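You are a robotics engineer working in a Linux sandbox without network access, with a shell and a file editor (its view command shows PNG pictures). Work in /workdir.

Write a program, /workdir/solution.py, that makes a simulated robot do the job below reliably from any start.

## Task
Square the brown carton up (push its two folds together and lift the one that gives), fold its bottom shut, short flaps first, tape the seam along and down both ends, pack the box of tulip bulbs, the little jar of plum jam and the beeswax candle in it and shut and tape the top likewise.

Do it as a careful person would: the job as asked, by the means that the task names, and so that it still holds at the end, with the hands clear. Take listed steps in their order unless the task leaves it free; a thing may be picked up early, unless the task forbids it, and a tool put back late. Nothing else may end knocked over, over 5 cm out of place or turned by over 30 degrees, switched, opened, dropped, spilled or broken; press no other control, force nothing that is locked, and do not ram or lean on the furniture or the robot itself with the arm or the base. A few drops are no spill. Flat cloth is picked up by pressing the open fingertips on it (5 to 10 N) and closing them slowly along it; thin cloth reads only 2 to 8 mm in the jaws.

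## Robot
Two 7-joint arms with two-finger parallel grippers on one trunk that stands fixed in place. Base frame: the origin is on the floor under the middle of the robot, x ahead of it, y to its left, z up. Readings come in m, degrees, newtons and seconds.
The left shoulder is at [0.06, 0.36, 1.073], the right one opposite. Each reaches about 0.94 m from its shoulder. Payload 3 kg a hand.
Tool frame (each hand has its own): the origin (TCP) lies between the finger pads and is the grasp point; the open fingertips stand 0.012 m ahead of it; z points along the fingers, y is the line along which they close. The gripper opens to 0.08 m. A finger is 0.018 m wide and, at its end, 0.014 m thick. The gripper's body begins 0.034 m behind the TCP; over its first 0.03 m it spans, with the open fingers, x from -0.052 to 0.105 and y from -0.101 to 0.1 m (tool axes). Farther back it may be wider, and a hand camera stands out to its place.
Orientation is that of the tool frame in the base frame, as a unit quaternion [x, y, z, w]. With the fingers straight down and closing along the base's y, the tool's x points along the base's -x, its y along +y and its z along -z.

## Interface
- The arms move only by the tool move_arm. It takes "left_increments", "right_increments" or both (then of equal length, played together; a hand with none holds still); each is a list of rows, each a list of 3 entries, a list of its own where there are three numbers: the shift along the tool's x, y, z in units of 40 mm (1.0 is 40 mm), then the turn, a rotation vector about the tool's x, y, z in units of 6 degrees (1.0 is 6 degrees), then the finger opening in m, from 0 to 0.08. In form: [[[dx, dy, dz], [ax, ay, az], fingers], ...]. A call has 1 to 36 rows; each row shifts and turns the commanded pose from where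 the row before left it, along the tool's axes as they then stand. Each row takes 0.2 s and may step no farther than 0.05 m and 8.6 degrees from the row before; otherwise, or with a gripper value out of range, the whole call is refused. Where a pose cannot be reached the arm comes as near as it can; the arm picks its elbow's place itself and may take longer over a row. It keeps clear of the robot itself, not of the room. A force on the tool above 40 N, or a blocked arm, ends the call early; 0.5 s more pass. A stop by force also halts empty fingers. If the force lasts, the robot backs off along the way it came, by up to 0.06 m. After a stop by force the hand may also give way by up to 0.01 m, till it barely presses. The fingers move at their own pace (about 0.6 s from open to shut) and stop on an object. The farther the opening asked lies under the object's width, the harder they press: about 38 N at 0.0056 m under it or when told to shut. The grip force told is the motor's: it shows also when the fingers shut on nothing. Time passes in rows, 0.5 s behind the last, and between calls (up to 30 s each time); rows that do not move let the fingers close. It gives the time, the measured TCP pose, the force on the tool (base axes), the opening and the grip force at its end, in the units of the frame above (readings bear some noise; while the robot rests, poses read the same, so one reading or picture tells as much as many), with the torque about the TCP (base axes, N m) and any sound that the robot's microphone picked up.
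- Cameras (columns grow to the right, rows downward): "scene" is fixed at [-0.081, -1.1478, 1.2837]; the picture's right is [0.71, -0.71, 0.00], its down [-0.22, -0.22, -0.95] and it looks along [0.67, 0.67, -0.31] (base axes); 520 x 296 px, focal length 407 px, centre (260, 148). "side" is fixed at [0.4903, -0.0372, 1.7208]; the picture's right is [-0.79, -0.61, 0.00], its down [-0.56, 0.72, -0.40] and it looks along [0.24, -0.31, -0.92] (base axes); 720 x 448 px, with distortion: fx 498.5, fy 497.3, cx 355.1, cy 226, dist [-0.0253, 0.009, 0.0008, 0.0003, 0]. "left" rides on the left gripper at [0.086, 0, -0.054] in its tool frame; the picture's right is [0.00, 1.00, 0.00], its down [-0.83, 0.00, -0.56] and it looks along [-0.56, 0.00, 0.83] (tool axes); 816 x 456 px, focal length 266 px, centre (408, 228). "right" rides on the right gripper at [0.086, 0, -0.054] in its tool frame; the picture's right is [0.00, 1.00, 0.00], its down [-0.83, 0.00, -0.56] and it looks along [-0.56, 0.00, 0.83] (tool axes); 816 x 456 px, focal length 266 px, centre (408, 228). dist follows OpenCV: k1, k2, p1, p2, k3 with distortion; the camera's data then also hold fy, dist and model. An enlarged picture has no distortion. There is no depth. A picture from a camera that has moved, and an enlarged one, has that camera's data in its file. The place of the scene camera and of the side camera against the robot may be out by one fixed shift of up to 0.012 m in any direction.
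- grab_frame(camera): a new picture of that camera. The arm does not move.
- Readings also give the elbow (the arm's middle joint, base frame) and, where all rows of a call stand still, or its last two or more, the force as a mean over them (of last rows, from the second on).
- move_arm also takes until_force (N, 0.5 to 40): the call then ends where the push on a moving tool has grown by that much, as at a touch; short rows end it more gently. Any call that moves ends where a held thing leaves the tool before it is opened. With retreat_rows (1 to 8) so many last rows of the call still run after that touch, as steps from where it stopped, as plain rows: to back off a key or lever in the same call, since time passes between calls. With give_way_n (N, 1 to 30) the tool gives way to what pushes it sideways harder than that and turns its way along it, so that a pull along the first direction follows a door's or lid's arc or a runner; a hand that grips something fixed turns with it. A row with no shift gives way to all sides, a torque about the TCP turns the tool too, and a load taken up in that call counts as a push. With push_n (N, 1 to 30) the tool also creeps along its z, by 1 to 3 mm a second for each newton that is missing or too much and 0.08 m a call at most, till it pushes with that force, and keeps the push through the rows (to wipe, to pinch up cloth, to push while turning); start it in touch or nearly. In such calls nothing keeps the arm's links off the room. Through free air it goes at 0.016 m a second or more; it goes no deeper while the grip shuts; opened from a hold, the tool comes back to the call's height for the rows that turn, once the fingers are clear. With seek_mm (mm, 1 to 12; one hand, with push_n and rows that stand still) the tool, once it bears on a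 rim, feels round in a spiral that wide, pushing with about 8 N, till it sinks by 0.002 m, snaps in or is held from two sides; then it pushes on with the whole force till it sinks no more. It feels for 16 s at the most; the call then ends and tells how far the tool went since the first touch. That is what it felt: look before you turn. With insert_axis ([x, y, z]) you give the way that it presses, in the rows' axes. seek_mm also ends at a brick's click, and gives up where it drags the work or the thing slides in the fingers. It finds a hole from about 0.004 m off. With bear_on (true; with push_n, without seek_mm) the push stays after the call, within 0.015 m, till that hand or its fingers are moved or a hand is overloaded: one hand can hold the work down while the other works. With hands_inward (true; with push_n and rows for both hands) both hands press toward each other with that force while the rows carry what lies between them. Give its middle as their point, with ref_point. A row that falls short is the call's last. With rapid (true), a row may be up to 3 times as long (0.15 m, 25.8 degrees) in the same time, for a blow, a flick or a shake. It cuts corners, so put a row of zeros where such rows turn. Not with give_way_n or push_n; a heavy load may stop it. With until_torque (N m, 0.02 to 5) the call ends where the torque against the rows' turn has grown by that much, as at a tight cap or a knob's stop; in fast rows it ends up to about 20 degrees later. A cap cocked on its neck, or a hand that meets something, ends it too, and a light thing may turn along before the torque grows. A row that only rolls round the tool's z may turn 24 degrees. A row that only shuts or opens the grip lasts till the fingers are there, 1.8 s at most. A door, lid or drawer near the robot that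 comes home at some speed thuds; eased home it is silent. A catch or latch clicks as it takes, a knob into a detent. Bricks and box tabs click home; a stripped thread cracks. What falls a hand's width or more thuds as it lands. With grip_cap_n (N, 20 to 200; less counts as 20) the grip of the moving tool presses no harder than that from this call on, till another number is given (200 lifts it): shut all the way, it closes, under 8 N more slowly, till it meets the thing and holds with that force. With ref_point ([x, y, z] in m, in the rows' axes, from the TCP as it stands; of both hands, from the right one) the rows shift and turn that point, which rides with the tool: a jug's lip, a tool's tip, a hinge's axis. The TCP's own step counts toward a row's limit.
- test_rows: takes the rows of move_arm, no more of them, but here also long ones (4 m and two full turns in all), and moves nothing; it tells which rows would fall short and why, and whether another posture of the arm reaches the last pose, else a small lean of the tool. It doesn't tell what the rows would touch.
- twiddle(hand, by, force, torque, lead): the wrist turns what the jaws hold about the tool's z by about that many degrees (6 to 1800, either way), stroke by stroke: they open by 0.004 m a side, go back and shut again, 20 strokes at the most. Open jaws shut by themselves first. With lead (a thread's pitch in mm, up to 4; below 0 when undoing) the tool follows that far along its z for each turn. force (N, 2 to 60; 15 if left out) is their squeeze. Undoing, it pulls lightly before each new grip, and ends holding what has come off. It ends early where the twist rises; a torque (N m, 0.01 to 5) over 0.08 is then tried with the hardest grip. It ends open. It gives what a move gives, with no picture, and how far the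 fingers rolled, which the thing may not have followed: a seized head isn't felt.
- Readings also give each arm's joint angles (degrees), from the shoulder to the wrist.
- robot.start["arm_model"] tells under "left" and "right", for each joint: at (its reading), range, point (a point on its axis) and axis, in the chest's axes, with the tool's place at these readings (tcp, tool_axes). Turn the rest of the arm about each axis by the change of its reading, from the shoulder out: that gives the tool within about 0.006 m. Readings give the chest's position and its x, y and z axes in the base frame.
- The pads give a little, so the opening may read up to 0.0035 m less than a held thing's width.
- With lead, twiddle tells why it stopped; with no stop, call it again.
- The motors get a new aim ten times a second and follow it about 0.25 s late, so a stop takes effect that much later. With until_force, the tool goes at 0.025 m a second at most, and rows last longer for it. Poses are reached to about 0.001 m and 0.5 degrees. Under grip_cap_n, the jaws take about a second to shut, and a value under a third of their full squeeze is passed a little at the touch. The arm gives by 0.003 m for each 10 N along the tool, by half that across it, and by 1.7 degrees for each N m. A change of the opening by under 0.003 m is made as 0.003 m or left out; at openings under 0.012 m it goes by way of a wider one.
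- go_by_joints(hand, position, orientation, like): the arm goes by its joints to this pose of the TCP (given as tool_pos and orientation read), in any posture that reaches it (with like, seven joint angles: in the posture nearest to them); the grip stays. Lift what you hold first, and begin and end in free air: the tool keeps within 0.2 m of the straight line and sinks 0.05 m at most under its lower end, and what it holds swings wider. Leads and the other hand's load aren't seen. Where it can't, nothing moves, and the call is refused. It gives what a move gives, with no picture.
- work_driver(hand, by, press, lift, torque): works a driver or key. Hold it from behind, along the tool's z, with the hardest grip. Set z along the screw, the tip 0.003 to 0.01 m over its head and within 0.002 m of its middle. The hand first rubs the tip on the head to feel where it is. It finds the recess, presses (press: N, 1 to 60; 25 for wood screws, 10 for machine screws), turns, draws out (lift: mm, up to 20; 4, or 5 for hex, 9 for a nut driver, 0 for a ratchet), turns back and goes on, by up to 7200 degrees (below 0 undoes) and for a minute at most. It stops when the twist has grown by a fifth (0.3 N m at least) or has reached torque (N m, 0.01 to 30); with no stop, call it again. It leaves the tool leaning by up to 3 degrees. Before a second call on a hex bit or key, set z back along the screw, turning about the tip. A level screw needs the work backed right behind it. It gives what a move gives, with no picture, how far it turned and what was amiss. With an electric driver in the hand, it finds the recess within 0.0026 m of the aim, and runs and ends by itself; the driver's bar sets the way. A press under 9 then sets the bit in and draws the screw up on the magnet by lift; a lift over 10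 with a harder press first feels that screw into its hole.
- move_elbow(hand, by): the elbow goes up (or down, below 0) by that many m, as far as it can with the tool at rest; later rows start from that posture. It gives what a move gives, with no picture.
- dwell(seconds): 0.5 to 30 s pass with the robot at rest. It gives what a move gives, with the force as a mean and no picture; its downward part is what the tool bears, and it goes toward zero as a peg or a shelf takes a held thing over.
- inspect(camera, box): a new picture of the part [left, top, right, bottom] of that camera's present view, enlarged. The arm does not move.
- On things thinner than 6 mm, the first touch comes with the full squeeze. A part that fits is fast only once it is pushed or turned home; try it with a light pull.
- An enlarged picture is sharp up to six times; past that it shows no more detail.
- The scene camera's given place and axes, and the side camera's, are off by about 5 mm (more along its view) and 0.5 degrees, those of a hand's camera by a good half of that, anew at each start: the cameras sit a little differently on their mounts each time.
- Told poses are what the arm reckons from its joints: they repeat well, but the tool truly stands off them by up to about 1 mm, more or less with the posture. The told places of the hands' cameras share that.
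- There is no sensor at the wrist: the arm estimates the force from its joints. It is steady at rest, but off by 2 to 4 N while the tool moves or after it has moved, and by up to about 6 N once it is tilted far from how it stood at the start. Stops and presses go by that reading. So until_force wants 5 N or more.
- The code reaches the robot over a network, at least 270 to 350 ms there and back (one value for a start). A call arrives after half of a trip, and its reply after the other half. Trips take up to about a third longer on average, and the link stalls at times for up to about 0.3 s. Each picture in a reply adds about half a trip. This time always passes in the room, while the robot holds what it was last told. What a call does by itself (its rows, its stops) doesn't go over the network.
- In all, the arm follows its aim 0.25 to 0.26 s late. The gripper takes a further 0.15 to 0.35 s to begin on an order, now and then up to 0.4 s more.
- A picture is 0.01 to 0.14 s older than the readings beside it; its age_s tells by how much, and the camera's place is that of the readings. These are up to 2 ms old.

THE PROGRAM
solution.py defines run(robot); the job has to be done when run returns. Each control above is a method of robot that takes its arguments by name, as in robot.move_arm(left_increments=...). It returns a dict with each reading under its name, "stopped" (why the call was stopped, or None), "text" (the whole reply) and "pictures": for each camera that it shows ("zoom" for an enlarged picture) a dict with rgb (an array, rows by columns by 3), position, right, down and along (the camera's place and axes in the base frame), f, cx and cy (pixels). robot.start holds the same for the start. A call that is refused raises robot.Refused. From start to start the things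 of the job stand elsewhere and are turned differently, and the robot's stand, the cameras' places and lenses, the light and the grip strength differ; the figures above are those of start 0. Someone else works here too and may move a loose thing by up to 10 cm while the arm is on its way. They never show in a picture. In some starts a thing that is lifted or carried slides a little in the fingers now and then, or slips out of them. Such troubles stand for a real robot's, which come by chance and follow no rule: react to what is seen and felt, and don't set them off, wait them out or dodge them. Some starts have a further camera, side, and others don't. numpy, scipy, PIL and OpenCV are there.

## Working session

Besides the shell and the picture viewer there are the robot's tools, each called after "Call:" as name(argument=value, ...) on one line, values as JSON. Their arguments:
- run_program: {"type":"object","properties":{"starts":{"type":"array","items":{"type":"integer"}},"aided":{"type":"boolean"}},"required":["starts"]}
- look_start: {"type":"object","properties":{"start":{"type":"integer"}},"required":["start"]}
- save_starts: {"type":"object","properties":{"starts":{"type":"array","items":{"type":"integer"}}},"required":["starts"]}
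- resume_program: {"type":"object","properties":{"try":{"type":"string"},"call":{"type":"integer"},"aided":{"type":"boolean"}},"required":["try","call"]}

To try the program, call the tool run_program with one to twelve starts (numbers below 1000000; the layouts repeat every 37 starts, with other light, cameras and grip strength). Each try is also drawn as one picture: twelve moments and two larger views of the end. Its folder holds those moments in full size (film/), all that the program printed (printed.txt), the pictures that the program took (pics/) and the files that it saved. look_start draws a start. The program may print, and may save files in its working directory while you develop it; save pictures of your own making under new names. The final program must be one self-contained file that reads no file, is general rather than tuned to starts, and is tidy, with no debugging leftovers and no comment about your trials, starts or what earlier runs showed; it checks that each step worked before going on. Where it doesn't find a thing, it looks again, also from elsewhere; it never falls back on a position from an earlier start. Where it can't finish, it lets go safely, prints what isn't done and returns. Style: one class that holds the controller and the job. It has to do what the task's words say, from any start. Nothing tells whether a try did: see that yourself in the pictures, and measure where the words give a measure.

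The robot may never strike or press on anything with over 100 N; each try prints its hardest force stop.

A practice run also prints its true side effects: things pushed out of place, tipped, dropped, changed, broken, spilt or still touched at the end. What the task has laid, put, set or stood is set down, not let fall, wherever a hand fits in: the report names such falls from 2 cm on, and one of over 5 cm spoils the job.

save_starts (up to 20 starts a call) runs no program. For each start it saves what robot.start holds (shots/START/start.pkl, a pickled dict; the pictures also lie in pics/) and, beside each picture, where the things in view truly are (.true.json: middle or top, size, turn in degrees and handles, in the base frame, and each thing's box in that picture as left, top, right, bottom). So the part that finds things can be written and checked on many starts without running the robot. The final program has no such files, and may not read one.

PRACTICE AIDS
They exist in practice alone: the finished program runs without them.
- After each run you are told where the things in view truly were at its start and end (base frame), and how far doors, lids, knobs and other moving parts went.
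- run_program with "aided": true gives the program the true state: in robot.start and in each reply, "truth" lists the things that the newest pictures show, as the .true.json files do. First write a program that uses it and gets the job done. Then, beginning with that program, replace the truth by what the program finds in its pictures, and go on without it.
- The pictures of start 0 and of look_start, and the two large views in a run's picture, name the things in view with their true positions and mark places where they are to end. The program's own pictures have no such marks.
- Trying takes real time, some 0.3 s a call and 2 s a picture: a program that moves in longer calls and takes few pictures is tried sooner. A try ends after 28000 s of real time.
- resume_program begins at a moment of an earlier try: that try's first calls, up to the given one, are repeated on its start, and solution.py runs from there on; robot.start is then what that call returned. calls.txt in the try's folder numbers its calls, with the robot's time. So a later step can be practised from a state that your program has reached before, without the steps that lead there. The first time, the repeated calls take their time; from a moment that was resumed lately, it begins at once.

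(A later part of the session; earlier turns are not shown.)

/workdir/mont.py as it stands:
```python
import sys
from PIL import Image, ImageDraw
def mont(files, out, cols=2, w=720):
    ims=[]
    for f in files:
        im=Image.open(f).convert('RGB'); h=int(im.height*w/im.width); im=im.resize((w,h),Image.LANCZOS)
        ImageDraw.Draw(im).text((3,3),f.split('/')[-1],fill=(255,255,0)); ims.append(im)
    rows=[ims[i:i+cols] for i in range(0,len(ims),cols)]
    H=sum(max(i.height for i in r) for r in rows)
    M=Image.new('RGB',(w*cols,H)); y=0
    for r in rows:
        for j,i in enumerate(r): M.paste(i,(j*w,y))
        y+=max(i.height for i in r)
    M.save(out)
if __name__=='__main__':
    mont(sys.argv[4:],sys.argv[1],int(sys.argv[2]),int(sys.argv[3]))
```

Call:
run_program(starts=[100,101,102,103,104,105,106,107,108,109,110,111])

```text
start 100: the program ran to its end; ended at 1137 s after 433 calls; force stops 0; side effects: none; picture: runs/094_start100/film.png
truly, at the start (base frame, m): brown carton middle [0.64, -0.315, 0.772], turned -2.0 degrees; box of tulip bulbs middle [0.632, -0.01, 0.791], turned 91.0 degrees; brown carton inside top [0.638, -0.357, 0.843], turned -2.0 degrees; little jar of plum jam middle [0.68, -0.536, 0.804], turned -79.0 degrees; beeswax candle middle [0.73, -0.073, 0.797], turned -80.0 degrees; brown carton left bottom flap middle [0.606, -0.394, 0.778], turned to 0.0 degrees (shut 90.0, open 0.0); brown carton front bottom flap middle [0.636, -0.399, 0.772], turned to 0.0 degrees (shut 90.0, open 0.0); brown carton left wall middle [0.609, -0.314, 0.778], turned to 2.0 degrees (shut 90.0, open 0.0); brown carton left top flap middle [0.613, -0.234, 0.778], turned to 0.0 degrees (shut 90.0, open 0.0); brown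 carton front top flap middle [0.643, -0.232, 0.772], turned to 0.0 degrees (shut 90.0, open 0.0)
truly, at the end (base frame, m): brown carton middle [0.616, -0.196, 0.82], turned 164.0 degrees; box of tulip bulbs middle [0.678, -0.135, 0.798], turned 103.0 degrees; brown carton inside top [0.635, -0.127, 0.778], turned 164.0 degrees; little jar of plum jam middle [0.584, -0.082, 0.811], turned 93.0 degrees; beeswax candle middle [0.582, -0.144, 0.804], turned -103.0 degrees; brown carton front top flap middle [0.626, -0.162, 0.868], turned to 90.2 degrees (shut 90.0, open 0.0); teal tape gun middle [0.745, -0.68, 0.799], turned 5.0 degrees; brown carton left top flap middle [0.696, -0.146, 0.864], turned to 89.9 degrees (shut 90.0, open 0.0); brown carton right top flap middle [0.569, -0.107, 0.864], turned to 89.9 degrees (shut 90.0, open 0.0)
truly, parts that move: brown carton left bottom flap turns from 90 (shut) to 0 (open) degrees: 0 at the start, 0 to 134.4 on the way, 89.7 at the end; brown carton front bottom flap turns from 90 (shut) to 0 (open) degrees: 0 at the start, -0.7 to 90.5 on the way, 90 at the end; brown carton left wall turns from 90 (shut) to 0 (open) degrees: 2 at the start, 2 to 135 on the way, 87.3 at the end; brown carton left top flap turns from 90 (shut) to 0 (open) degrees: 0 at the start, -108.2 to 101.2 on the way, 89.9 at the end; brown carton front top flap turns from 90 (shut) to 0 (open) degrees: 0 at the start, -113.2 to 90.4 on the way, 90.2 at the end; brown carton back bottom flap turns from 90 (shut) to 0 (open) degrees: 0 at the start, -3.2 to 90.3 on the way, 90 at the end; brown carton right bottom flap turns from 90 (shut) to 0 (open) degrees: -0 at the start, -0.1 to 130.1 on the way, 89.7 at the end; brown carton back wall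 turns from 90 (shut) to 0 (open) degrees: 178 at the start, 45 to 178 on the way, 92.7 at the end
Trying to tape the top: stopped in row 5 (right hand): the held thing left the tool; the commanded pose is now the measured one

start 101: the program ran to its end; ended at 1009 s after 399 calls; force stops 0; side effects: none; picture: runs/094_start101/film.png
truly, at the start (base frame, m): brown carton middle [0.707, -0.248, 0.772], turned -74.0 degrees; box of tulip bulbs middle [0.606, -0.055, 0.791], turned 58.0 degrees; brown carton inside top [0.667, -0.26, 0.843], turned -74.0 degrees; little jar of plum jam middle [0.68, -0.533, 0.804], turned -74.0 degrees; beeswax candle middle [0.702, -0.03, 0.797], turned -68.0 degrees; brown carton front bottom flap middle [0.627, -0.271, 0.772], turned to 0.0 degrees (shut 90.0, open 0.0); brown carton left bottom flap middle [0.622, -0.241, 0.778], turned to 0.0 degrees (shut 90.0, open 0.0); brown carton back bottom flap middle [0.666, -0.406, 0.781], turned to 0.0 degrees (shut 90.0, open 0.0); brown carton right bottom flap middle [0.678, -0.433, 0.774], turned to -0.0 degrees (shut 90.0, open 0.0)
truly, at the end (base frame, m): brown carton middle [0.618, -0.201, 0.82], turned 164.0 degrees; box of tulip bulbs middle [0.68, -0.138, 0.798], turned 103.0 degrees; brown carton inside top [0.637, -0.132, 0.778], turned 164.0 degrees; little jar of plum jam middle [0.588, -0.084, 0.811], turned 95.0 degrees; beeswax candle middle [0.583, -0.148, 0.804], turned 89.0 degrees; brown carton front top flap middle [0.628, -0.166, 0.868], turned to 90.2 degrees (shut 90.0, open 0.0); brown carton left top flap middle [0.698, -0.15, 0.864], turned to 89.9 degrees (shut 90.0, open 0.0); brown carton right top flap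 middle [0.571, -0.111, 0.864], turned to 89.9 degrees (shut 90.0, open 0.0)
truly, parts that move: brown carton front bottom flap turns from 90 (shut) to 0 (open) degrees: 0 at the start, -0.5 to 90.5 on the way, 90 at the end; brown carton left bottom flap turns from 90 (shut) to 0 (open) degrees: 0 at the start, 0 to 134.9 on the way, 89.7 at the end; brown carton back bottom flap turns from 90 (shut) to 0 (open) degrees: 0 at the start, -3.6 to 90.3 on the way, 90 at the end; brown carton right bottom flap turns from 90 (shut) to 0 (open) degrees: -0 at the start, -0 to 129 on the way, 89.7 at the end; brown carton back wall turns from 90 (shut) to 0 (open) degrees: 178 at the start, 45 to 178 on the way, 92.7 at the end; brown carton right wall turns from 90 (shut) to 0 (open) degrees: 2 at the start, 2 to 135 on the way, 87.3 at the end; brown carton left wall turns from 90 (shut) to 0 (open) degrees: 2 at the start, 2 to 135 on the way, 87.3 at the end; brown carton left top flap turns from 90 (shut) to 0 (open) degrees: 0 at the start, -109.4 to 102.7 on the way, 89.9 at the end

start 102: the program ran to its end; ended at 1219 s after 475 calls; force stops 0; side effects: none; picture: runs/094_start102/film.png
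truly, at the start (base frame, m): brown carton middle [0.742, -0.219, 0.772], turned -99.0 degrees; box of tulip bulbs middle [0.62, -0.03, 0.791], turned -90.0 degrees; brown carton inside top [0.7, -0.212, 0.843], turned -99.0 degrees; little jar of plum jam middle [0.69, -0.545, 0.804], turned -90.0 degrees; beeswax candle middle [0.73, -0.05, 0.797], turned -90.0 degrees; brown carton right bottom flap middle [0.635, -0.373, 0.774], turned to -0.0 degrees (shut 90.0, open 0.0); brown carton back bottom flap middle [0.636, -0.343, 0.781], turned to 0.0 degrees (shut 90.0, open 0.0); brown carton back wall middle [0.719, -0.357, 0.781], turned to 178.0 degrees (shut 90.0, open 0.0); brown carton left bottom flap middle [0.668, -0.176, 0.778], turned to 0.0 degrees (shut 90.0, open 0.0); brown carton front bottom flap middle [0.659, -0.205, 0.772], turned to 0.0 degrees (shut 90.0, open 0.0); brown carton back top flap middle [0.802, -0.37, 0.781], turned to 0.0 degrees (shut 90.0, open 0.0); arm rest board middle [0.635, -0.475, 0.66], turned 180.0 degrees; brown carton left wall middle [0.747, -0.189, 0.778], turned to 2.0 degrees (shut 90.0, open 0.0)
truly, at the end (base frame, m): brown carton middle [0.615, -0.199, 0.82], turned 163.0 degrees; box of tulip bulbs middle [0.678, -0.137, 0.798], turned 102.0 degrees; brown carton inside top [0.636, -0.13, 0.778], turned 163.0 degrees; little jar of plum jam middle [0.586, -0.086, 0.811], turned 51.0 degrees; beeswax candle middle [0.581, -0.145, 0.804], turned -177.0 degrees; brown carton front top flap middle [0.623, -0.175, 0.894], turned to 44.2 degrees (shut 90.0, open 0.0); teal tape gun middle [0.717, -0.706, 0.816], turned 14.0 degrees; brown carton left top flap middle [0.696, -0.15, 0.865], turned to 88.5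 degrees (shut 90.0, open 0.0); brown carton right top flap middle [0.57, -0.109, 0.865], turned to 88.5 degrees (shut 90.0, open 0.0)
truly, parts that move: brown carton right bottom flap turns from 90 (shut) to 0 (open) degrees: -0 at the start, -0 to 128 on the way, 89.7 at the end; brown carton back bottom flap turns from 90 (shut) to 0 (open) degrees: 0 at the start, -3.2 to 90.3 on the way, 90 at the end; brown carton back wall turns from 90 (shut) to 0 (open) degrees: 178 at the start, 45 to 178 on the way, 92.7 at the end; brown carton left bottom flap turns from 90 (shut) to 0 (open) degrees: 0 at the start, 0 to 132.9 on the way, 89.7 at the end; brown carton front bottom flap turns from 90 (shut) to 0 (open) degrees: 0 at the start, -0.8 to 90.5 on the way, 90 at the end; brown carton back top flap turns from 90 (shut) to 0 (open) degrees: 0 at the start, -111.1 to 90.2 on the way, 44.4 at the end; brown carton left wall turns from 90 (shut) to 0 (open) degrees: 2 at the start, 2 to 135 on the way, 87.3 at the end; brown carton left top flap turns from 90 (shut) to 0 (open) degrees: 0 at the start, -108.3 to 101.3 on the way, 88.5 at the end
Trying to pack the box of tulip bulbs: stopped in row 5 (right hand): the held thing left the tool; the commanded pose is now the measured one
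Trying to tape the top: stopped in row 5 (right hand): the held thing left the tool; the commanded pose is now the measured one
Trying to tape the top: the tape gun is not where it was seen
Trying to tape the top: could not find the tape gun
Trying to tape the top: could not find the tape gun
Trying to tape the top: could not find the tape gun
Trying to tape the top: could not find the tape gun
Not done: tape the top, put the tape gun back

start 103: the program ran to its end; ended at 1021 s after 411 calls; force stops 0; side effects: none; picture: runs/094_start103/film.png
truly, at the start (base frame, m): box of tulip bulbs middle [0.595, -0.001, 0.791], turned -97.0 degrees; brown carton inside top [0.668, -0.207, 0.843], turned -116.0 degrees; little jar of plum jam middle [0.717, -0.534, 0.804], turned -73.0 degrees; beeswax candle middle [0.746, -0.066, 0.797], turned -97.0 degrees; brown carton right bottom flap middle [0.559, -0.343, 0.774], turned to -0.0 degrees (shut 90.0, open 0.0); brown carton back bottom flap middle [0.569, -0.315, 0.781], turned to 0.0 degrees (shut 90.0, open 0.0); brown carton right wall middle [0.631, -0.379, 0.774], turned to 2.0 degrees (shut 90.0, open 0.0); brown carton back wall middle [0.644, -0.352, 0.781], turned to 178.0 degrees (shut 90.0, open 0.0); brown carton back top flap middle [0.72, -0.389, 0.781], turned to 0.0 degrees (shut 90.0, open 0.0); brown carton front bottom flap middle [0.631, -0.189, 0.772], turned to 0.0 degrees (shut 90.0, open 0.0); brown carton left bottom flap middle [0.647, -0.164, 0.778], turned to 0.0 degrees (shut 90.0, open 0.0); arm rest board middle [0.635, -0.475, 0.66], turned 180.0 degrees; brown carton left wall middle [0.719, -0.199, 0.778], turned to 2.0 degrees (shut 90.0, open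 0.0); brown carton front top flap middle [0.781, -0.263, 0.772], turned to 0.0 degrees (shut 90.0, open 0.0)
truly, at the end (base frame, m): brown carton middle [0.611, -0.196, 0.82], turned 163.0 degrees; box of tulip bulbs middle [0.676, -0.137, 0.798], turned -77.0 degrees; brown carton inside top [0.632, -0.128, 0.778], turned 163.0 degrees; little jar of plum jam middle [0.583, -0.081, 0.811], turned 67.0 degrees; beeswax candle middle [0.583, -0.142, 0.804], turned -149.0 degrees; brown carton front top flap middle [0.622, -0.162, 0.868], turned to 90.2 degrees (shut 90.0, open 0.0); brown carton left top flap middle [0.693, -0.147, 0.864], turned to 89.9 degrees (shut 90.0, open 0.0); brown carton right top flap middle [0.567, -0.107, 0.864], turned to 89.9 degrees (shut 90.0, open 0.0)
truly, parts that move: brown carton right bottom flap turns from 90 (shut) to 0 (open) degrees: -0 at the start, -0 to 132.3 on the way, 89.7 at the end; brown carton back bottom flap turns from 90 (shut) to 0 (open) degrees: 0 at the start, -3.7 to 90.3 on the way, 90 at the end; brown carton right wall turns from 90 (shut) to 0 (open) degrees: 2 at the start, 2 to 135 on the way, 87.9 at the end; brown carton back wall turns from 90 (shut) to 0 (open) degrees: 178 at the start, 45 to 178 on the way, 92.1 at the end; brown carton back top flap turns from 90 (shut) to 0 (open) degrees: 0 at the start, -111.6 to 90.3 on the way, 90.2 at the end; brown carton front bottom flap turns from 90 (shut) to 0 (open) degrees: 0 at the start, -0.4 to 90.4 on the way, 90 at the end; brown carton left bottom flap turns from 90 (shut) to 0 (open) degrees: 0 at the start, 0 to 127.2 on the way, 89.7 at the end; brown carton left wall turns from 90 (shut) to 0 (open) degrees: 2 at the start,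 2 to 135 on the way, 87.9 at the end

start 104: the program ran to its end; ended at 1255 s after 495 calls; force stops 0; side effects: none; picture: runs/094_start104/film.png
truly, at the start (base frame, m): brown carton middle [0.722, -0.238, 0.772], turned -68.0 degrees; box of tulip bulbs middle [0.608, -0.013, 0.791], turned -90.0 degrees; brown carton inside top [0.683, -0.254, 0.843], turned -68.0 degrees; little jar of plum jam middle [0.663, -0.524, 0.804], turned -77.0 degrees; beeswax candle middle [0.708, -0.06, 0.797], turned -105.0 degrees; brown carton left bottom flap middle [0.636, -0.241, 0.778], turned to 0.0 degrees (shut 90.0, open 0.0); brown carton back bottom flap middle [0.697, -0.4, 0.781], turned to 0.0 degrees (shut 90.0, open 0.0); brown carton front bottom flap middle [0.644, -0.27, 0.772], turned to 0.0 degrees (shut 90.0, open 0.0); brown carton left wall middle [0.71, -0.211, 0.778], turned to 2.0 degrees (shut 90.0, open 0.0); brown carton right bottom flap middle [0.712, -0.426, 0.774], turned to -0.0 degrees (shut 90.0, open 0.0)
truly, at the end (base frame, m): brown carton middle [0.619, -0.2, 0.82], turned 164.0 degrees; box of tulip bulbs middle [0.682, -0.138, 0.798], turned -77.0 degrees; brown carton inside top [0.639, -0.131, 0.778], turned 164.0 degrees; little jar of plum jam middle [0.588, -0.085, 0.811], turned 93.0 degrees; beeswax candle middle [0.584, -0.148, 0.804], turned 162.0 degrees; brown carton front top flap middle [0.628, -0.166, 0.868], turned to 90.2 degrees (shut 90.0, open 0.0); teal tape gun middle [0.72, -0.674, 0.799], turned 7.0 degrees; brown carton left top flap middle [0.699, -0.15, 0.864], turned to 89.8 degrees (shut 90.0, open 0.0); brown carton right top flap middle [0.572, -0.11, 0.864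], turned to 89.8 degrees (shut 90.0, open 0.0)
truly, parts that move: brown carton left bottom flap turns from 90 (shut) to 0 (open) degrees: 0 at the start, 0 to 131.8 on the way, 89.7 at the end; brown carton back bottom flap turns from 90 (shut) to 0 (open) degrees: 0 at the start, -3.4 to 90.3 on the way, 90 at the end; brown carton front bottom flap turns from 90 (shut) to 0 (open) degrees: 0 at the start, 0 to 90.4 on the way, 90 at the end; brown carton left wall turns from 90 (shut) to 0 (open) degrees: 2 at the start, 2 to 135 on the way, 87.2 at the end; brown carton right bottom flap turns from 90 (shut) to 0 (open) degrees: -0 at the start, -0 to 132.9 on the way, 89.7 at the end; brown carton back wall turns from 90 (shut) to 0 (open) degrees: 178 at the start, 45 to 178 on the way, 92.8 at the end; brown carton left top flap turns from 90 (shut) to 0 (open) degrees: 0 at the start, -108.4 to 102.4 on the way, 89.8 at the end; brown carton front top flap turns from 90 (shut) to 0 (open) degrees: 0 at the start, -113.5 to 90.4 on the way, 90.2 at the end
Trying to tape the bottom: the roller did not meet the carton

start 105: the program ran to its end; ended at 1260 s after 488 calls; force stops 0; side effects: none; picture: runs/094_start105/film.png
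truly, at the start (base frame, m): box of tulip bulbs middle [0.617, 0.006, 0.791], turned 38.0 degrees; brown carton inside top [0.687, -0.212, 0.843], turned -126.0 degrees; little jar of plum jam middle [0.719, -0.53, 0.804], turned -93.0 degrees; beeswax candle middle [0.716, -0.043, 0.797], turned -112.0 degrees; brown carton right bottom flap middle [0.556, -0.327, 0.774], turned to -0.0 degrees (shut 90.0, open 0.0); brown carton left bottom flap middle [0.674, -0.165, 0.778], turned to 0.0 degrees (shut 90.0, open 0.0); brown carton back bottom flap middle [0.571, -0.3, 0.781], turned to 0.0 degrees (shut 90.0, open 0.0); brown carton front bottom flap middle [0.653, -0.187, 0.772], turned to 0.0 degrees (shut 90.0, open 0.0); brown carton right wall middle [0.62, -0.374, 0.774], turned to 2.0 degrees (shut 90.0, open 0.0); brown carton back wall middle [0.638, -0.35, 0.781], turned to 178.0 degrees (shut 90.0, open 0.0); brown carton left wall middle [0.738, -0.212, 0.778], turned to 2.0 degrees (shut 90.0, open 0.0)
truly, at the end (base frame, m): brown carton middle [0.617, -0.204, 0.82], turned 163.0 degrees; box of tulip bulbs middle [0.681, -0.144, 0.798], turned 101.0 degrees; brown carton inside top [0.638, -0.135, 0.778], turned 163.0 degrees; little jar of plum jam middle [0.591, -0.084, 0.811], turned 41.0 degrees; beeswax candle middle [0.587, -0.149, 0.804], turned -138.0 degrees; brown carton front top flap middle [0.628, -0.17, 0.868], turned to 90.2 degrees (shut 90.0, open 0.0); brown carton left top flap middle [0.699, -0.155, 0.864], turned to 89.9 degrees (shut 90.0, open 0.0); brown carton right top flap middle [0.573, -0.114, 0.864], turned to 89.9 degrees (shut 90.0, open 0.0)
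truly, parts that move: brown carton right bottom flap turns from 90 (shut) to 0 (open) degrees: -0 at the start, -0 to 133.2 on the way, 89.7 at the end; brown carton left bottom flap turns from 90 (shut) to 0 (open) degrees: 0 at the start, 0 to 128.9 on the way, 89.7 at the end; brown carton back bottom flap turns from 90 (shut) to 0 (open) degrees: 0 at the start, -3.5 to 90.3 on the way, 90 at the end; brown carton front bottom flap turns from 90 (shut) to 0 (open) degrees: 0 at the start, -0.2 to 90.4 on the way, 90 at the end; brown carton right wall turns from 90 (shut) to 0 (open) degrees: 2 at the start, 2 to 135 on the way, 87.8 at the end; brown carton back wall turns from 90 (shut) to 0 (open) degrees: 178 at the start, 45 to 178 on the way, 92.2 at the end; brown carton left wall turns from 90 (shut) to 0 (open) degrees: 2 at the start, 2 to 135 on the way, 87.8 at the end; brown carton right top flap turns from 90 (shut) to 0 (open) degrees: -0 at the start, -108.9 to 99.4 on the way, 89.9 at the end
Trying to tape the bottom: stopped in row 5 (right hand): the held thing left the tool; the commanded pose is now the measured one
Trying to tape the bottom: stopped in row 5 (right hand): the held thing left the tool; the commanded pose is now the measured one
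Trying to pack the beeswax candle: stopped in row 5 (right hand): the held thing left the tool; the commanded pose is now the measured one

start 106: the program ran to its end; ended at 1028 s after 411 calls; force stops 0; side effects: none; picture: runs/094_start106/film.png
truly, at the start (base frame, m): brown carton middle [0.675, -0.245, 0.772], turned -86.0 degrees; box of tulip bulbs middle [0.635, 0.01, 0.791], turned -12.0 degrees; brown carton inside top [0.633, -0.248, 0.843], turned -86.0 degrees; little jar of plum jam middle [0.676, -0.53, 0.804], turned -104.0 degrees; beeswax candle middle [0.751, -0.074, 0.797], turned -116.0 degrees; brown carton back bottom flap middle [0.601, -0.39, 0.781], turned to 0.0 degrees (shut 90.0, open 0.0); brown carton right bottom flap middle [0.607, -0.42, 0.774], turned to -0.0 degrees (shut 90.0, open 0.0); brown carton back wall middle [0.684, -0.384, 0.781], turned to 178.0 degrees (shut 90.0, open 0.0); brown carton right wall middle [0.687, -0.415, 0.774], turned to 2.0 degrees (shut 90.0, open 0.0); brown carton front bottom flap middle [0.591, -0.251, 0.772], turned to 0.0 degrees (shut 90.0, open 0.0); brown carton left bottom flap middle [0.593, -0.22, 0.778], turned to 0.0 degrees (shut 90.0, open 0.0); brown carton back top flap middle [0.768, -0.378, 0.781], turned to 0.0 degrees (shut 90.0, open 0.0); brown carton left wall middle [0.673, -0.215, 0.778], turned to 2.0 degrees (shut 90.0, open 0.0); light swift arm middle [0.602, -0.475, 0.679], turned -90.0 degrees
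truly, at the end (base frame, m): brown carton middle [0.617, -0.205, 0.82], turned 163.0 degrees; box of tulip bulbs middle [0.681, -0.145, 0.798], turned 102.0 degrees; brown carton inside top [0.638, -0.136, 0.778], turned 163.0 degrees; little jar of plum jam middle [0.59, -0.09, 0.811], turned 64.0 degrees; beeswax candle middle [0.585, -0.152, 0.804], turned 41.0 degrees; brown carton front top flap middle [0.627, -0.171, 0.868], turned to 90.2 degrees (shut 90.0, open 0.0); teal tape gun middle [0.728, -0.685, 0.799], turned -8.0 degrees; light swift arm middle [0.602, -0.475, 0.679], turned -90.0 degrees; brown carton left top flap middle [0.698, -0.156, 0.864], turned to 89.9 degrees (shut 90.0, open 0.0); brown carton right top flap middle [0.572, -0.114, 0.864], turned to 89.9 degrees (shut 90.0, open 0.0)
truly, parts that move: brown carton back bottom flap turns from 90 (shut) to 0 (open) degrees: 0 at the start, -4.7 to 90.3 on the way, 90 at the end; brown carton right bottom flap turns from 90 (shut) to 0 (open) degrees: -0 at the start, -0 to 132.1 on the way, 89.7 at the end; brown carton back wall turns from 90 (shut) to 0 (open) degrees: 178 at the start, 45 to 178 on the way, 92.8 at the end; brown carton right wall turns from 90 (shut) to 0 (open) degrees: 2 at the start, 2 to 135 on the way, 87.2 at the end; brown carton front bottom flap turns from 90 (shut) to 0 (open) degrees: 0 at the start, -0.1 to 90.4 on the way, 90 at the end; brown carton left bottom flap turns from 90 (shut) to 0 (open) degrees: 0 at the start, 0 to 129.2 on the way, 89.7 at the end; brown carton back top flap turns from 90 (shut) to 0 (open) degrees: 0 at the start, -111.9 to 90.3 on the way, 90.2 at the end; brown carton left wall turns from 90 (shut) to 0 (open) degrees: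 2 at the start, 2 to 135 on the way, 87.2 at the end

start 107: the program ran to its end; ended at 1042 s after 409 calls; force stops 0; side effects: none; picture: runs/094_start107/film.png
truly, at the start (base frame, m): brown carton middle [0.683, -0.242, 0.772], turned -78.0 degrees; box of tulip bulbs middle [0.619, -0.041, 0.791], turned 53.0 degrees; brown carton inside top [0.642, -0.251, 0.843], turned -78.0 degrees; little jar of plum jam middle [0.726, -0.545, 0.804], turned -86.0 degrees; beeswax candle middle [0.729, -0.027, 0.797], turned -73.0 degrees; brown carton back bottom flap middle [0.631, -0.397, 0.781], turned to 0.0 degrees (shut 90.0, open 0.0); brown carton left wall middle [0.676, -0.213, 0.778], turned to 2.0 degrees (shut 90.0, open 0.0); brown carton left bottom flap middle [0.598, -0.23, 0.778], turned to 0.0 degrees (shut 90.0, open 0.0); brown carton right bottom flap middle [0.641, -0.426, 0.774], turned to -0.0 degrees (shut 90.0, open 0.0); brown carton left top flap middle [0.754, -0.196, 0.778], turned to 0.0 degrees (shut 90.0, open 0.0); brown carton front bottom flap middle [0.601, -0.26, 0.772], turned to 0.0 degrees (shut 90.0, open 0.0); brown carton back wall middle [0.713, -0.379, 0.781], turned to 178.0 degrees (shut 90.0, open 0.0); brown carton front top flap middle [0.765, -0.224, 0.772], turned to 0.0 degrees (shut 90.0, open 0.0); brown carton right wall middle [0.719, -0.409, 0.774], turned to 2.0 degrees (shut 90.0, open 0.0); brown carton back top flap middle [0.795, -0.361, 0.781], turned to 0.0 degrees (shut 90.0, open 0.0); checked napkin middle [0.969, 0.066, 0.807], its own corners [[1.05, -0.029, 0.783], [0.895, 0.105, 0.775], [1.008, 0.147, 0.775], [1.03, 0.123, 0.775]], 23% lying open
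truly, at the end (base frame, m): brown carton middle [0.615, -0.199, 0.82], turned 165.0 degrees; box of tulip bulbs middle [0.676, -0.137, 0.798], turned -76.0 degrees; brown carton inside top [0.634, -0.13, 0.778], turned 165.0 degrees; little jar of plum jam middle [0.584, -0.085, 0.811], turned 85.0 degrees; beeswax candle middle [0.581, -0.147, 0.804], turned 146.0 degrees; brown carton front top flap middle [0.624, -0.165, 0.868], turned to 90.2 degrees (shut 90.0, open 0.0); teal tape gun middle [0.73, -0.697, 0.799], turned 3.0 degrees; brown carton left top flap middle [0.694, -0.148, 0.864], turned to 89.9 degrees (shut 90.0, open 0.0); brown carton right top flap middle [0.567, -0.111, 0.864], turned to 89.9 degrees (shut 90.0, open 0.0)
truly, parts that move: brown carton back bottom flap turns from 90 (shut) to 0 (open) degrees: 0 at the start, -3.9 to 90.3 on the way, 90 at the end; brown carton left wall turns from 90 (shut) to 0 (open) degrees: 2 at the start, 2 to 135 on the way, 87.3 at the end; brown carton left bottom flap turns from 90 (shut) to 0 (open) degrees: 0 at the start, 0 to 131.7 on the way, 89.7 at the end; brown carton right bottom flap turns from 90 (shut) to 0 (open) degrees: -0 at the start, -0 to 131.6 on the way, 89.7 at the end; brown carton left top flap turns from 90 (shut) to 0 (open) degrees: 0 at the start, -108.8 to 102.2 on the way, 89.9 at the end; brown carton front bottom flap turns from 90 (shut) to 0 (open) degrees: 0 at the start, -0.1 to 90.4 on the way, 90 at the end; brown carton back wall turns from 90 (shut) to 0 (open) degrees: 178 at the start, 45 to 178 on the way, 92.7 at the end; brown carton front top flap turns from 90 (shut) to 0 (open) degrees: 0 at the start, -113.3 to 90.4 on the way, 90.2 at the end

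start 108: the program ran to its end; ended at 1095 s after 428 calls; force stops 0; side effects: none; picture: runs/094_start108/film.png
truly, at the start (base frame, m): brown carton middle [0.74, -0.31, 0.772], turned -92.0 degrees; box of tulip bulbs middle [0.588, -0.075, 0.791], turned 101.0 degrees; brown carton inside top [0.698, -0.308, 0.843], turned -92.0 degrees; little jar of plum jam middle [0.676, -0.574, 0.804], turned -75.0 degrees; beeswax candle middle [0.727, -0.082, 0.797], turned -64.0 degrees; brown carton back bottom flap middle [0.651, -0.446, 0.781], turned to 0.0 degrees (shut 90.0, open 0.0); brown carton right bottom flap middle [0.654, -0.476, 0.774], turned to -0.0 degrees (shut 90.0, open 0.0); brown carton front bottom flap middle [0.657, -0.306, 0.772], turned to 0.0 degrees (shut 90.0, open 0.0); brown carton left bottom flap middle [0.662, -0.276, 0.778], turned to 0.0 degrees (shut 90.0, open 0.0); brown carton back wall middle [0.735, -0.449, 0.781], turned to 178.0 degrees (shut 90.0, open 0.0); brown carton left wall middle [0.742, -0.279, 0.778], turned to 2.0 degrees (shut 90.0, open 0.0); brown carton back top flap middle [0.819, -0.453, 0.781], turned to 0.0 degrees (shut 90.0, open 0.0); brown carton right top flap middle [0.814, -0.483, 0.774], turned to -0.0 degrees (shut 90.0, open 0.0); arm rest board middle [0.635, -0.525, 0.66], turned 180.0 degrees; brown carton front top flap middle [0.824, -0.313, 0.772], turned to 0.0 degrees (shut 90.0, open 0.0); brown carton left top flap middle [0.822, -0.283, 0.778], turned to 0.0 degrees (shut 90.0, open 0.0)
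truly, at the end (base frame, m): brown carton middle [0.617, -0.205, 0.82], turned 162.0 degrees; box of tulip bulbs middle [0.685, -0.146, 0.798], turned 102.0 degrees; brown carton inside top [0.639, -0.137, 0.778], turned 162.0 degrees; little jar of plum jam middle [0.589, -0.09, 0.811], turned 64.0 degrees; beeswax candle middle [0.585, -0.151, 0.804], turned 89.0 degrees; brown carton front top flap middle [0.628, -0.171, 0.868], turned to 90.2 degrees (shut 90.0, open 0.0); brown carton left top flap middle [0.698, -0.157, 0.864], turned to 89.9 degrees (shut 90.0, open 0.0); brown carton right top flap middle [0.573, -0.114, 0.864], turned to 89.9 degrees (shut 90.0, open 0.0)
truly, parts that move: brown carton back bottom flap turns from 90 (shut) to 0 (open) degrees: 0 at the start, -3.9 to 90.3 on the way, 90 at the end; brown carton right bottom flap turns from 90 (shut) to 0 (open) degrees: -0 at the start, -0 to 133.3 on the way, 89.7 at the end; brown carton front bottom flap turns from 90 (shut) to 0 (open) degrees: 0 at the start, -0.2 to 90.4 on the way, 90 at the end; brown carton left bottom flap turns from 90 (shut) to 0 (open) degrees: 0 at the start, 0 to 130.5 on the way, 89.7 at the end; brown carton back wall turns from 90 (shut) to 0 (open) degrees: 178 at the start, 45 to 178 on the way, 92.7 at the end; brown carton left wall turns from 90 (shut) to 0 (open) degrees: 2 at the start, 2 to 135 on the way, 87.3 at the end; brown carton back top flap turns from 90 (shut) to 0 (open) degrees: 0 at the start, -111.4 to 90.3 on the way, 90.2 at the end; brown carton right top flap turns from 90 (shut) to 0 (open) degrees: -0 at the start, -116.9 to 99.5 on the way, 89.9 at the end
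Trying to tape the top: stopped in row 5 (right hand): the held thing left the tool; the commanded pose is now the measured one

start 109: the program ran to its end; ended at 1043 s after 410 calls; force stops 0; side effects: none; picture: runs/094_start109/film.png
truly, at the start (base frame, m): brown carton middle [0.742, -0.225, 0.772], turned -84.0 degrees; box of tulip bulbs middle [0.607, -0.033, 0.791], turned -131.0 degrees; brown carton inside top [0.7, -0.229, 0.843], turned -84.0 degrees; little jar of plum jam middle [0.676, -0.53, 0.804], turned -95.0 degrees; beeswax candle middle [0.715, -0.07, 0.797], turned -63.0 degrees; brown carton left bottom flap middle [0.66, -0.202, 0.778], turned to 0.0 degrees (shut 90.0, open 0.0); brown carton front bottom flap middle [0.659, -0.233, 0.772], turned to 0.0 degrees (shut 90.0, open 0.0); brown carton left wall middle [0.739, -0.195, 0.778], turned to 2.0 degrees (shut 90.0, open 0.0); brown carton left top flap middle [0.819, -0.187, 0.778], turned to 0.0 degrees (shut 90.0, open 0.0); brown carton back bottom flap middle [0.672, -0.372, 0.781], turned to 0.0 degrees (shut 90.0, open 0.0); brown carton right bottom flap middle [0.679, -0.402, 0.774], turned to -0.0 degrees (shut 90.0, open 0.0); brown carton front top flap middle [0.826, -0.217, 0.772], turned to 0.0 degrees (shut 90.0, open 0.0)
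truly, at the end (base frame, m): brown carton middle [0.618, -0.206, 0.82], turned 163.0 degrees; box of tulip bulbs middle [0.681, -0.146, 0.798], turned 102.0 degrees; brown carton inside top [0.639, -0.137, 0.778], turned 163.0 degrees; little jar of plum jam middle [0.59, -0.089, 0.811], turned 75.0 degrees; beeswax candle middle [0.586, -0.152, 0.804], turned 2.0 degrees; brown carton front top flap middle [0.628, -0.172, 0.868], turned to 90.2 degrees (shut 90.0, open 0.0); teal tape gun middle [0.731, -0.67, 0.799], turned -7.0 degrees; brown carton left top flap middle [0.699, -0.158, 0.864], turned to 89.9 degrees (shut 90.0, open 0.0); brown carton right top flap middle [0.573, -0.115, 0.864], turned to 89.9 degrees (shut 90.0, open 0.0)
truly, parts that move: brown carton left bottom flap turns from 90 (shut) to 0 (open) degrees: 0 at the start, 0 to 127.7 on the way, 89.7 at the end; brown carton front bottom flap turns from 90 (shut) to 0 (open) degrees: 0 at the start, -0.4 to 90.4 on the way, 90 at the end; brown carton left wall turns from 90 (shut) to 0 (open) degrees: 2 at the start, 2 to 135 on the way, 87.3 at the end; brown carton left top flap turns from 90 (shut) to 0 (open) degrees: 0 at the start, -108.5 to 101.5 on the way, 89.9 at the end; brown carton back bottom flap turns from 90 (shut) to 0 (open) degrees: 0 at the start, -3.8 to 90.3 on the way, 90 at the end; brown carton right bottom flap turns from 90 (shut) to 0 (open) degrees: -0 at the start, -0 to 135.1 on the way, 89.7 at the end; brown carton front top flap turns from 90 (shut) to 0 (open) degrees: 0 at the start, -112.8 to 90.4 on the way, 90.2 at the end; brown carton right wall turns from 90 (shut) to 0 (open) degrees: 2 at the start, 2 to 135 on the way, 87.3 at the end

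start 110: the program ran to its end; ended at 1031 s after 400 calls; force stops 0; side effects: none; picture: runs/094_start110/film.png
truly, at the start (base frame, m): brown carton middle [0.641, -0.25, 0.772], turned -89.0 degrees; box of tulip bulbs middle [0.622, -0.013, 0.791], turned -66.0 degrees; brown carton inside top [0.598, -0.25, 0.843], turned -89.0 degrees; little jar of plum jam middle [0.688, -0.534, 0.804], turned -117.0 degrees; beeswax candle middle [0.72, -0.045, 0.797], turned -97.0 degrees; brown carton back bottom flap middle [0.559, -0.391, 0.781], turned to 0.0 degrees (shut 90.0, open 0.0); brown carton front bottom flap middle [0.557, -0.251, 0.772], turned to 0.0 degrees (shut 90.0, open 0.0); brown carton back wall middle [0.643, -0.39, 0.781], turned to 178.0 degrees (shut 90.0, open 0.0); brown carton left bottom flap middle [0.56, -0.221, 0.778], turned to 0.0 degrees (shut 90.0, open 0.0); brown carton left wall middle [0.64, -0.22, 0.778], turned to 2.0 degrees (shut 90.0, open 0.0); brown carton back top flap middle [0.726, -0.388, 0.781], turned to 0.0 degrees (shut 90.0, open 0.0)
truly, at the end (base frame, m): brown carton middle [0.617, -0.206, 0.82], turned 162.0 degrees; box of tulip bulbs middle [0.681, -0.146, 0.798], turned -78.0 degrees; brown carton inside top [0.639, -0.137, 0.778], turned 162.0 degrees; little jar of plum jam middle [0.591, -0.092, 0.811], turned 21.0 degrees; beeswax candle middle [0.585, -0.153, 0.804], turned 179.0 degrees; brown carton front top flap middle [0.628, -0.172, 0.868], turned to 90.2 degrees (shut 90.0, open 0.0); teal tape gun middle [0.758, -0.666, 0.799], turned -1.0 degrees; brown carton left top flap middle [0.698, -0.158, 0.864], turned to 89.9 degrees (shut 90.0, open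 0.0); brown carton right top flap middle [0.573, -0.115, 0.864], turned to 89.9 degrees (shut 90.0, open 0.0)
truly, parts that move: brown carton back bottom flap turns from 90 (shut) to 0 (open) degrees: 0 at the start, -3.5 to 90.3 on the way, 90 at the end; brown carton front bottom flap turns from 90 (shut) to 0 (open) degrees: 0 at the start, -0.2 to 90.5 on the way, 90 at the end; brown carton back wall turns from 90 (shut) to 0 (open) degrees: 178 at the start, 45 to 178 on the way, 92.6 at the end; brown carton left bottom flap turns from 90 (shut) to 0 (open) degrees: 0 at the start, 0 to 133.5 on the way, 89.7 at the end; brown carton left wall turns from 90 (shut) to 0 (open) degrees: 2 at the start, 2 to 135 on the way, 87.4 at the end; brown carton back top flap turns from 90 (shut) to 0 (open) degrees: 0 at the start, -113 to 90.3 on the way, 90.2 at the end; brown carton left top flap turns from 90 (shut) to 0 (open) degrees: 0 at the start, -108.6 to 101.8 on the way, 89.9 at the end; brown carton front top flap turns from 90 (shut) to 0 (open) degrees: 0 at the start, -113.1 to 90.4 on the way, 90.2 at the end

start 111: the program ran to its end; ended at 1003 s after 403 calls; force stops 0; side effects: none; picture: runs/094_start111/film.png
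truly, at the start (base frame, m): brown carton middle [0.69, -0.28, 0.772], turned -90.0 degrees; box of tulip bulbs middle [0.597, -0.059, 0.791], turned 96.0 degrees; brown carton inside top [0.648, -0.28, 0.843], turned -90.0 degrees; little jar of plum jam middle [0.69, -0.595, 0.804], turned -90.0 degrees; beeswax candle middle [0.73, -0.1, 0.797], turned -90.0 degrees; brown carton back bottom flap middle [0.607, -0.42, 0.781], turned to 0.0 degrees (shut 90.0, open 0.0); brown carton right bottom flap middle [0.611, -0.45, 0.774], turned to -0.0 degrees (shut 90.0, open 0.0); brown carton back wall middle [0.69, -0.42, 0.781], turned to 178.0 degrees (shut 90.0, open 0.0); brown carton right wall middle [0.69, -0.45, 0.774], turned to 2.0 degrees (shut 90.0, open 0.0); brown carton front bottom flap middle [0.607, -0.28, 0.772], turned to 0.0 degrees (shut 90.0, open 0.0); brown carton left bottom flap middle [0.611, -0.25, 0.778], turned to 0.0 degrees (shut 90.0, open 0.0); light swift arm middle [0.602, -0.525, 0.679], turned -90.0 degrees; brown carton left wall middle [0.69, -0.25, 0.778], turned to 2.0 degrees (shut 90.0, open 0.0); brown carton back top flap middle [0.774, -0.42, 0.781], turned to 0.0 degrees (shut 90.0, open 0.0)
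truly, at the end (base frame, m): brown carton middle [0.617, -0.204, 0.82], turned 162.0 degrees; box of tulip bulbs middle [0.681, -0.145, 0.798], turned 101.0 degrees; brown carton inside top [0.639, -0.136, 0.778], turned 162.0 degrees; little jar of plum jam middle [0.59, -0.087, 0.811], turned 49.0 degrees; beeswax candle middle [0.585, -0.15, 0.804], turned -174.0 degrees; brown carton front top flap middle [0.628, -0.17, 0.868], turned to 90.2 degrees (shut 90.0, open 0.0); light swift arm middle [0.602, -0.525, 0.679], turned -90.0 degrees; brown carton left top flap middle [0.698, -0.157, 0.864], turned to 89.9 degrees (shut 90.0, open 0.0); brown carton right top flap middle [0.573, -0.113, 0.864], turned to 89.9 degrees (shut 90.0, open 0.0); teal tape gun middle [0.731, -0.725, 0.799], turned 0.0 degrees
truly, parts that move: brown carton back bottom flap turns from 90 (shut) to 0 (open) degrees: 0 at the start, -4.2 to 90.3 on the way, 90 at the end; brown carton right bottom flap turns from 90 (shut) to 0 (open) degrees: -0 at the start, -0 to 131.4 on the way, 89.7 at the end; brown carton back wall turns from 90 (shut) to 0 (open) degrees: 178 at the start, 45 to 178 on the way, 92.7 at the end; brown carton right wall turns from 90 (shut) to 0 (open) degrees: 2 at the start, 2 to 135 on the way, 87.3 at the end; brown carton front bottom flap turns from 90 (shut) to 0 (open) degrees: 0 at the start, -0.3 to 90.4 on the way, 90 at the end; brown carton left bottom flap turns from 90 (shut) to 0 (open) degrees: 0 at the start, 0 to 130.1 on the way, 89.7 at the end; brown carton left wall turns from 90 (shut) to 0 (open) degrees: 2 at the start, 2 to 135 on the way, 87.3 at the end; brown carton back top flap turns from 90 (shut) to 0 (open) degrees: 0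 at the start, -111.3 to 90.3 on the way, 90.2 at the end
```

```bash
cd /workdir; ls runs/094_start102 runs/094_start102/film; ls runs/094_start102/pics | grep png | tail -52 | tr '\n' ' '; tail -130 runs/094_start102/calls.txt | cut -c1-140 | head -50
```

```text
runs/094_start102:
calls.txt
film
film.png
pics
printed.txt
solution.py

runs/094_start102/film:
00_0s.png
01_55s.png
02_100s.png
03_148s.png
04_212s.png
05_296s.png
06_375s.png
07_524s.png
08_726s.png
09_901s.png
10_1057s.png
11_1219s.png
406_left.png 407_right.png 412_right.png 414_right.png 424_left.png 425_right.png 428_left.png 429_right.png 432_left.png 433_right.png 435_left.png 436_right.png 439_right.png 441_left.png 442_right.png 446_right.png 452_left.png 453_right.png 456_left.png 457_right.png 459_left.png 460_right.png 462_left.png 463_right.png 466_right.png 472_left.png 473_right.png 476_left.png 477_right.png 479_left.png 480_right.png 482_left.png 483_right.png 486_right.png 492_left.png 493_right.png 496_left.png 497_right.png 499_left.png 500_right.png 502_left.png 503_right.png 506_right.png 511_left.png 512_right.png 516_left.png 517_right.png 519_left.png 520_right.png 522_left.png 523_right.png 526_right.png 346 865.2 s move_arm
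347 867.6 s move_arm
348 870.0 s move_arm
349 871.4 s move_arm
350 879.1 s move_arm
351 881.9 s move_arm
352 883.0 s move_arm
353 885.2 s move_arm
354 885.5 s grab_frame
355 886.1 s grab_frame
356 891.6 s move_arm
357 892.0 s grab_frame
358 892.5 s grab_frame
359 895.9 s move_arm
360 900.7 s move_arm
361 903.5 s move_arm
362 903.9 s grab_frame
363 908.7 s move_arm
364 909.1 s grab_frame
365 917.3 s move_arm
366 919.5 s move_arm
367 921.6 s move_arm
368 923.0 s move_arm
369 925.6 s move_arm
370 927.5 s move_arm
371 928.9 s move_arm
372 931.0 s move_arm
373 934.5 s move_arm
374 934.9 s grab_frame
375 935.5 s grab_frame
376 938.5 s move_arm
377 942.7 s move_arm
378 943.0 s grab_frame
379 943.6 s grab_frame
380 952.6 s move_arm
381 953.0 s grab_frame
382 953.6 s grab_frame
383 962.3 s move_arm
384 962.6 s grab_frame
385 963.2 s grab_frame
386 972.3 s move_arm
387 974.4 s move_arm
388 974.8 s grab_frame
389 983.7 s move_arm
390 984.1 s grab_frame
391 984.7 s grab_frame
392 987.9 s move_arm
393 992.8 s move_arm
394 996.3 s move_arm
395 996.6 s grab_frame
```

View /workdir/runs/094_start102/film.png

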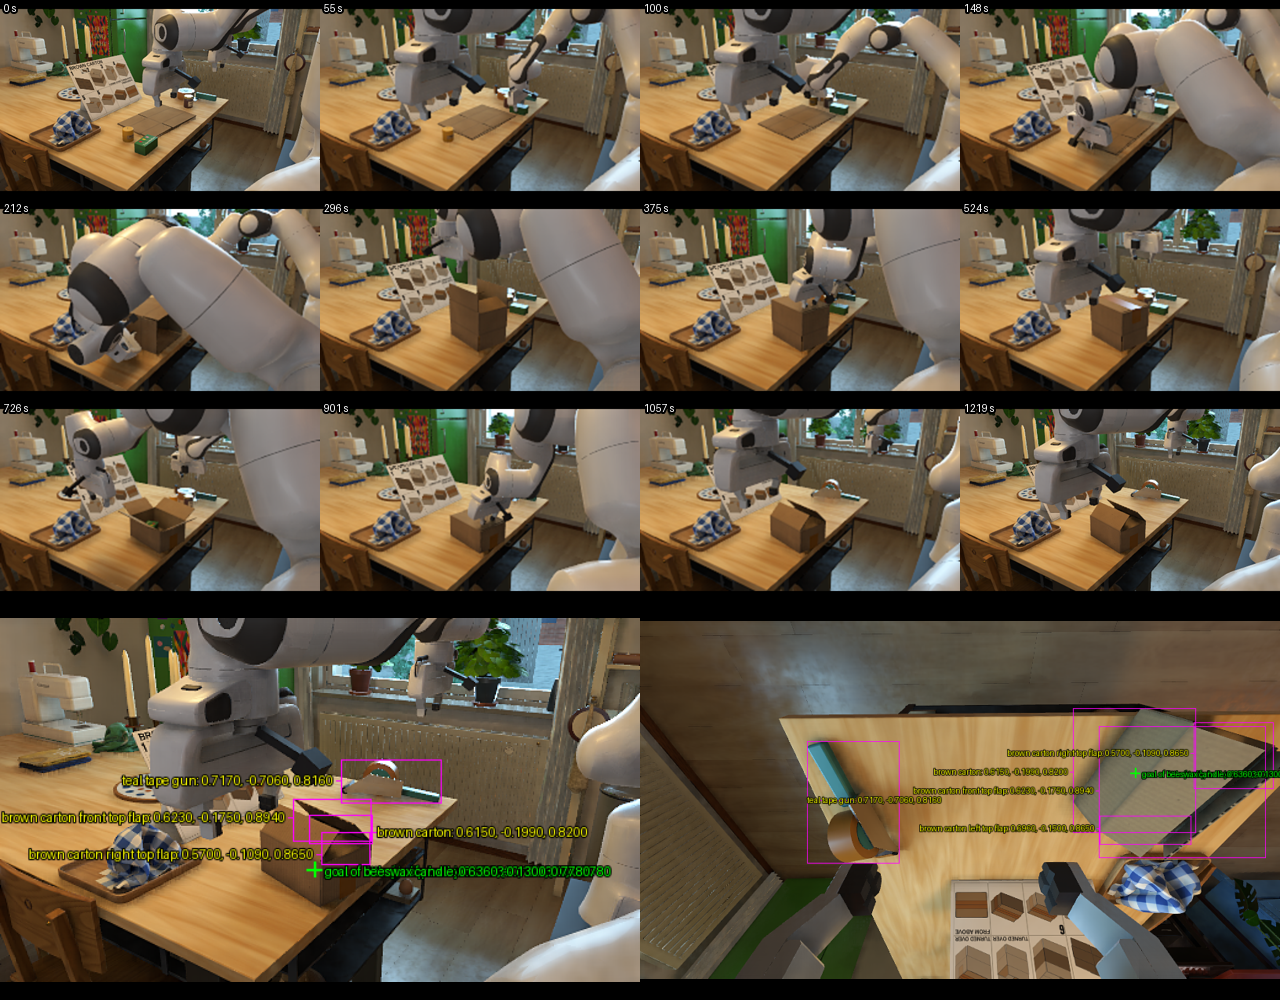

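```bash
cd /workdir && P=runs/094_start102/pics; python3 mont.py tmp/v.png 2 816 $P/414_right.png $P/429_right.png $P/433_right.png $P/439_right.png $P/446_right.png $P/457_right.png $P/460_right.png $P/466_right.png; ls vis
```

```text
box.pkl
calib.py
col.py
data.py
g_thing.py
geo.py
kin.py
mounts.pkl
o1
o2
off.py
pad.py
pad2.py
plate.py
r_thing.py
reach.py
t2.py
t3.py
t4.py
t5.py
t6.py
t_all.py
t_box.py
t_cal.py
t_lying.py
t_stale.py
t_tail.py
t_thing.py
t_things.py
tcpchk.py
thing.pkl
v_thing.py
```

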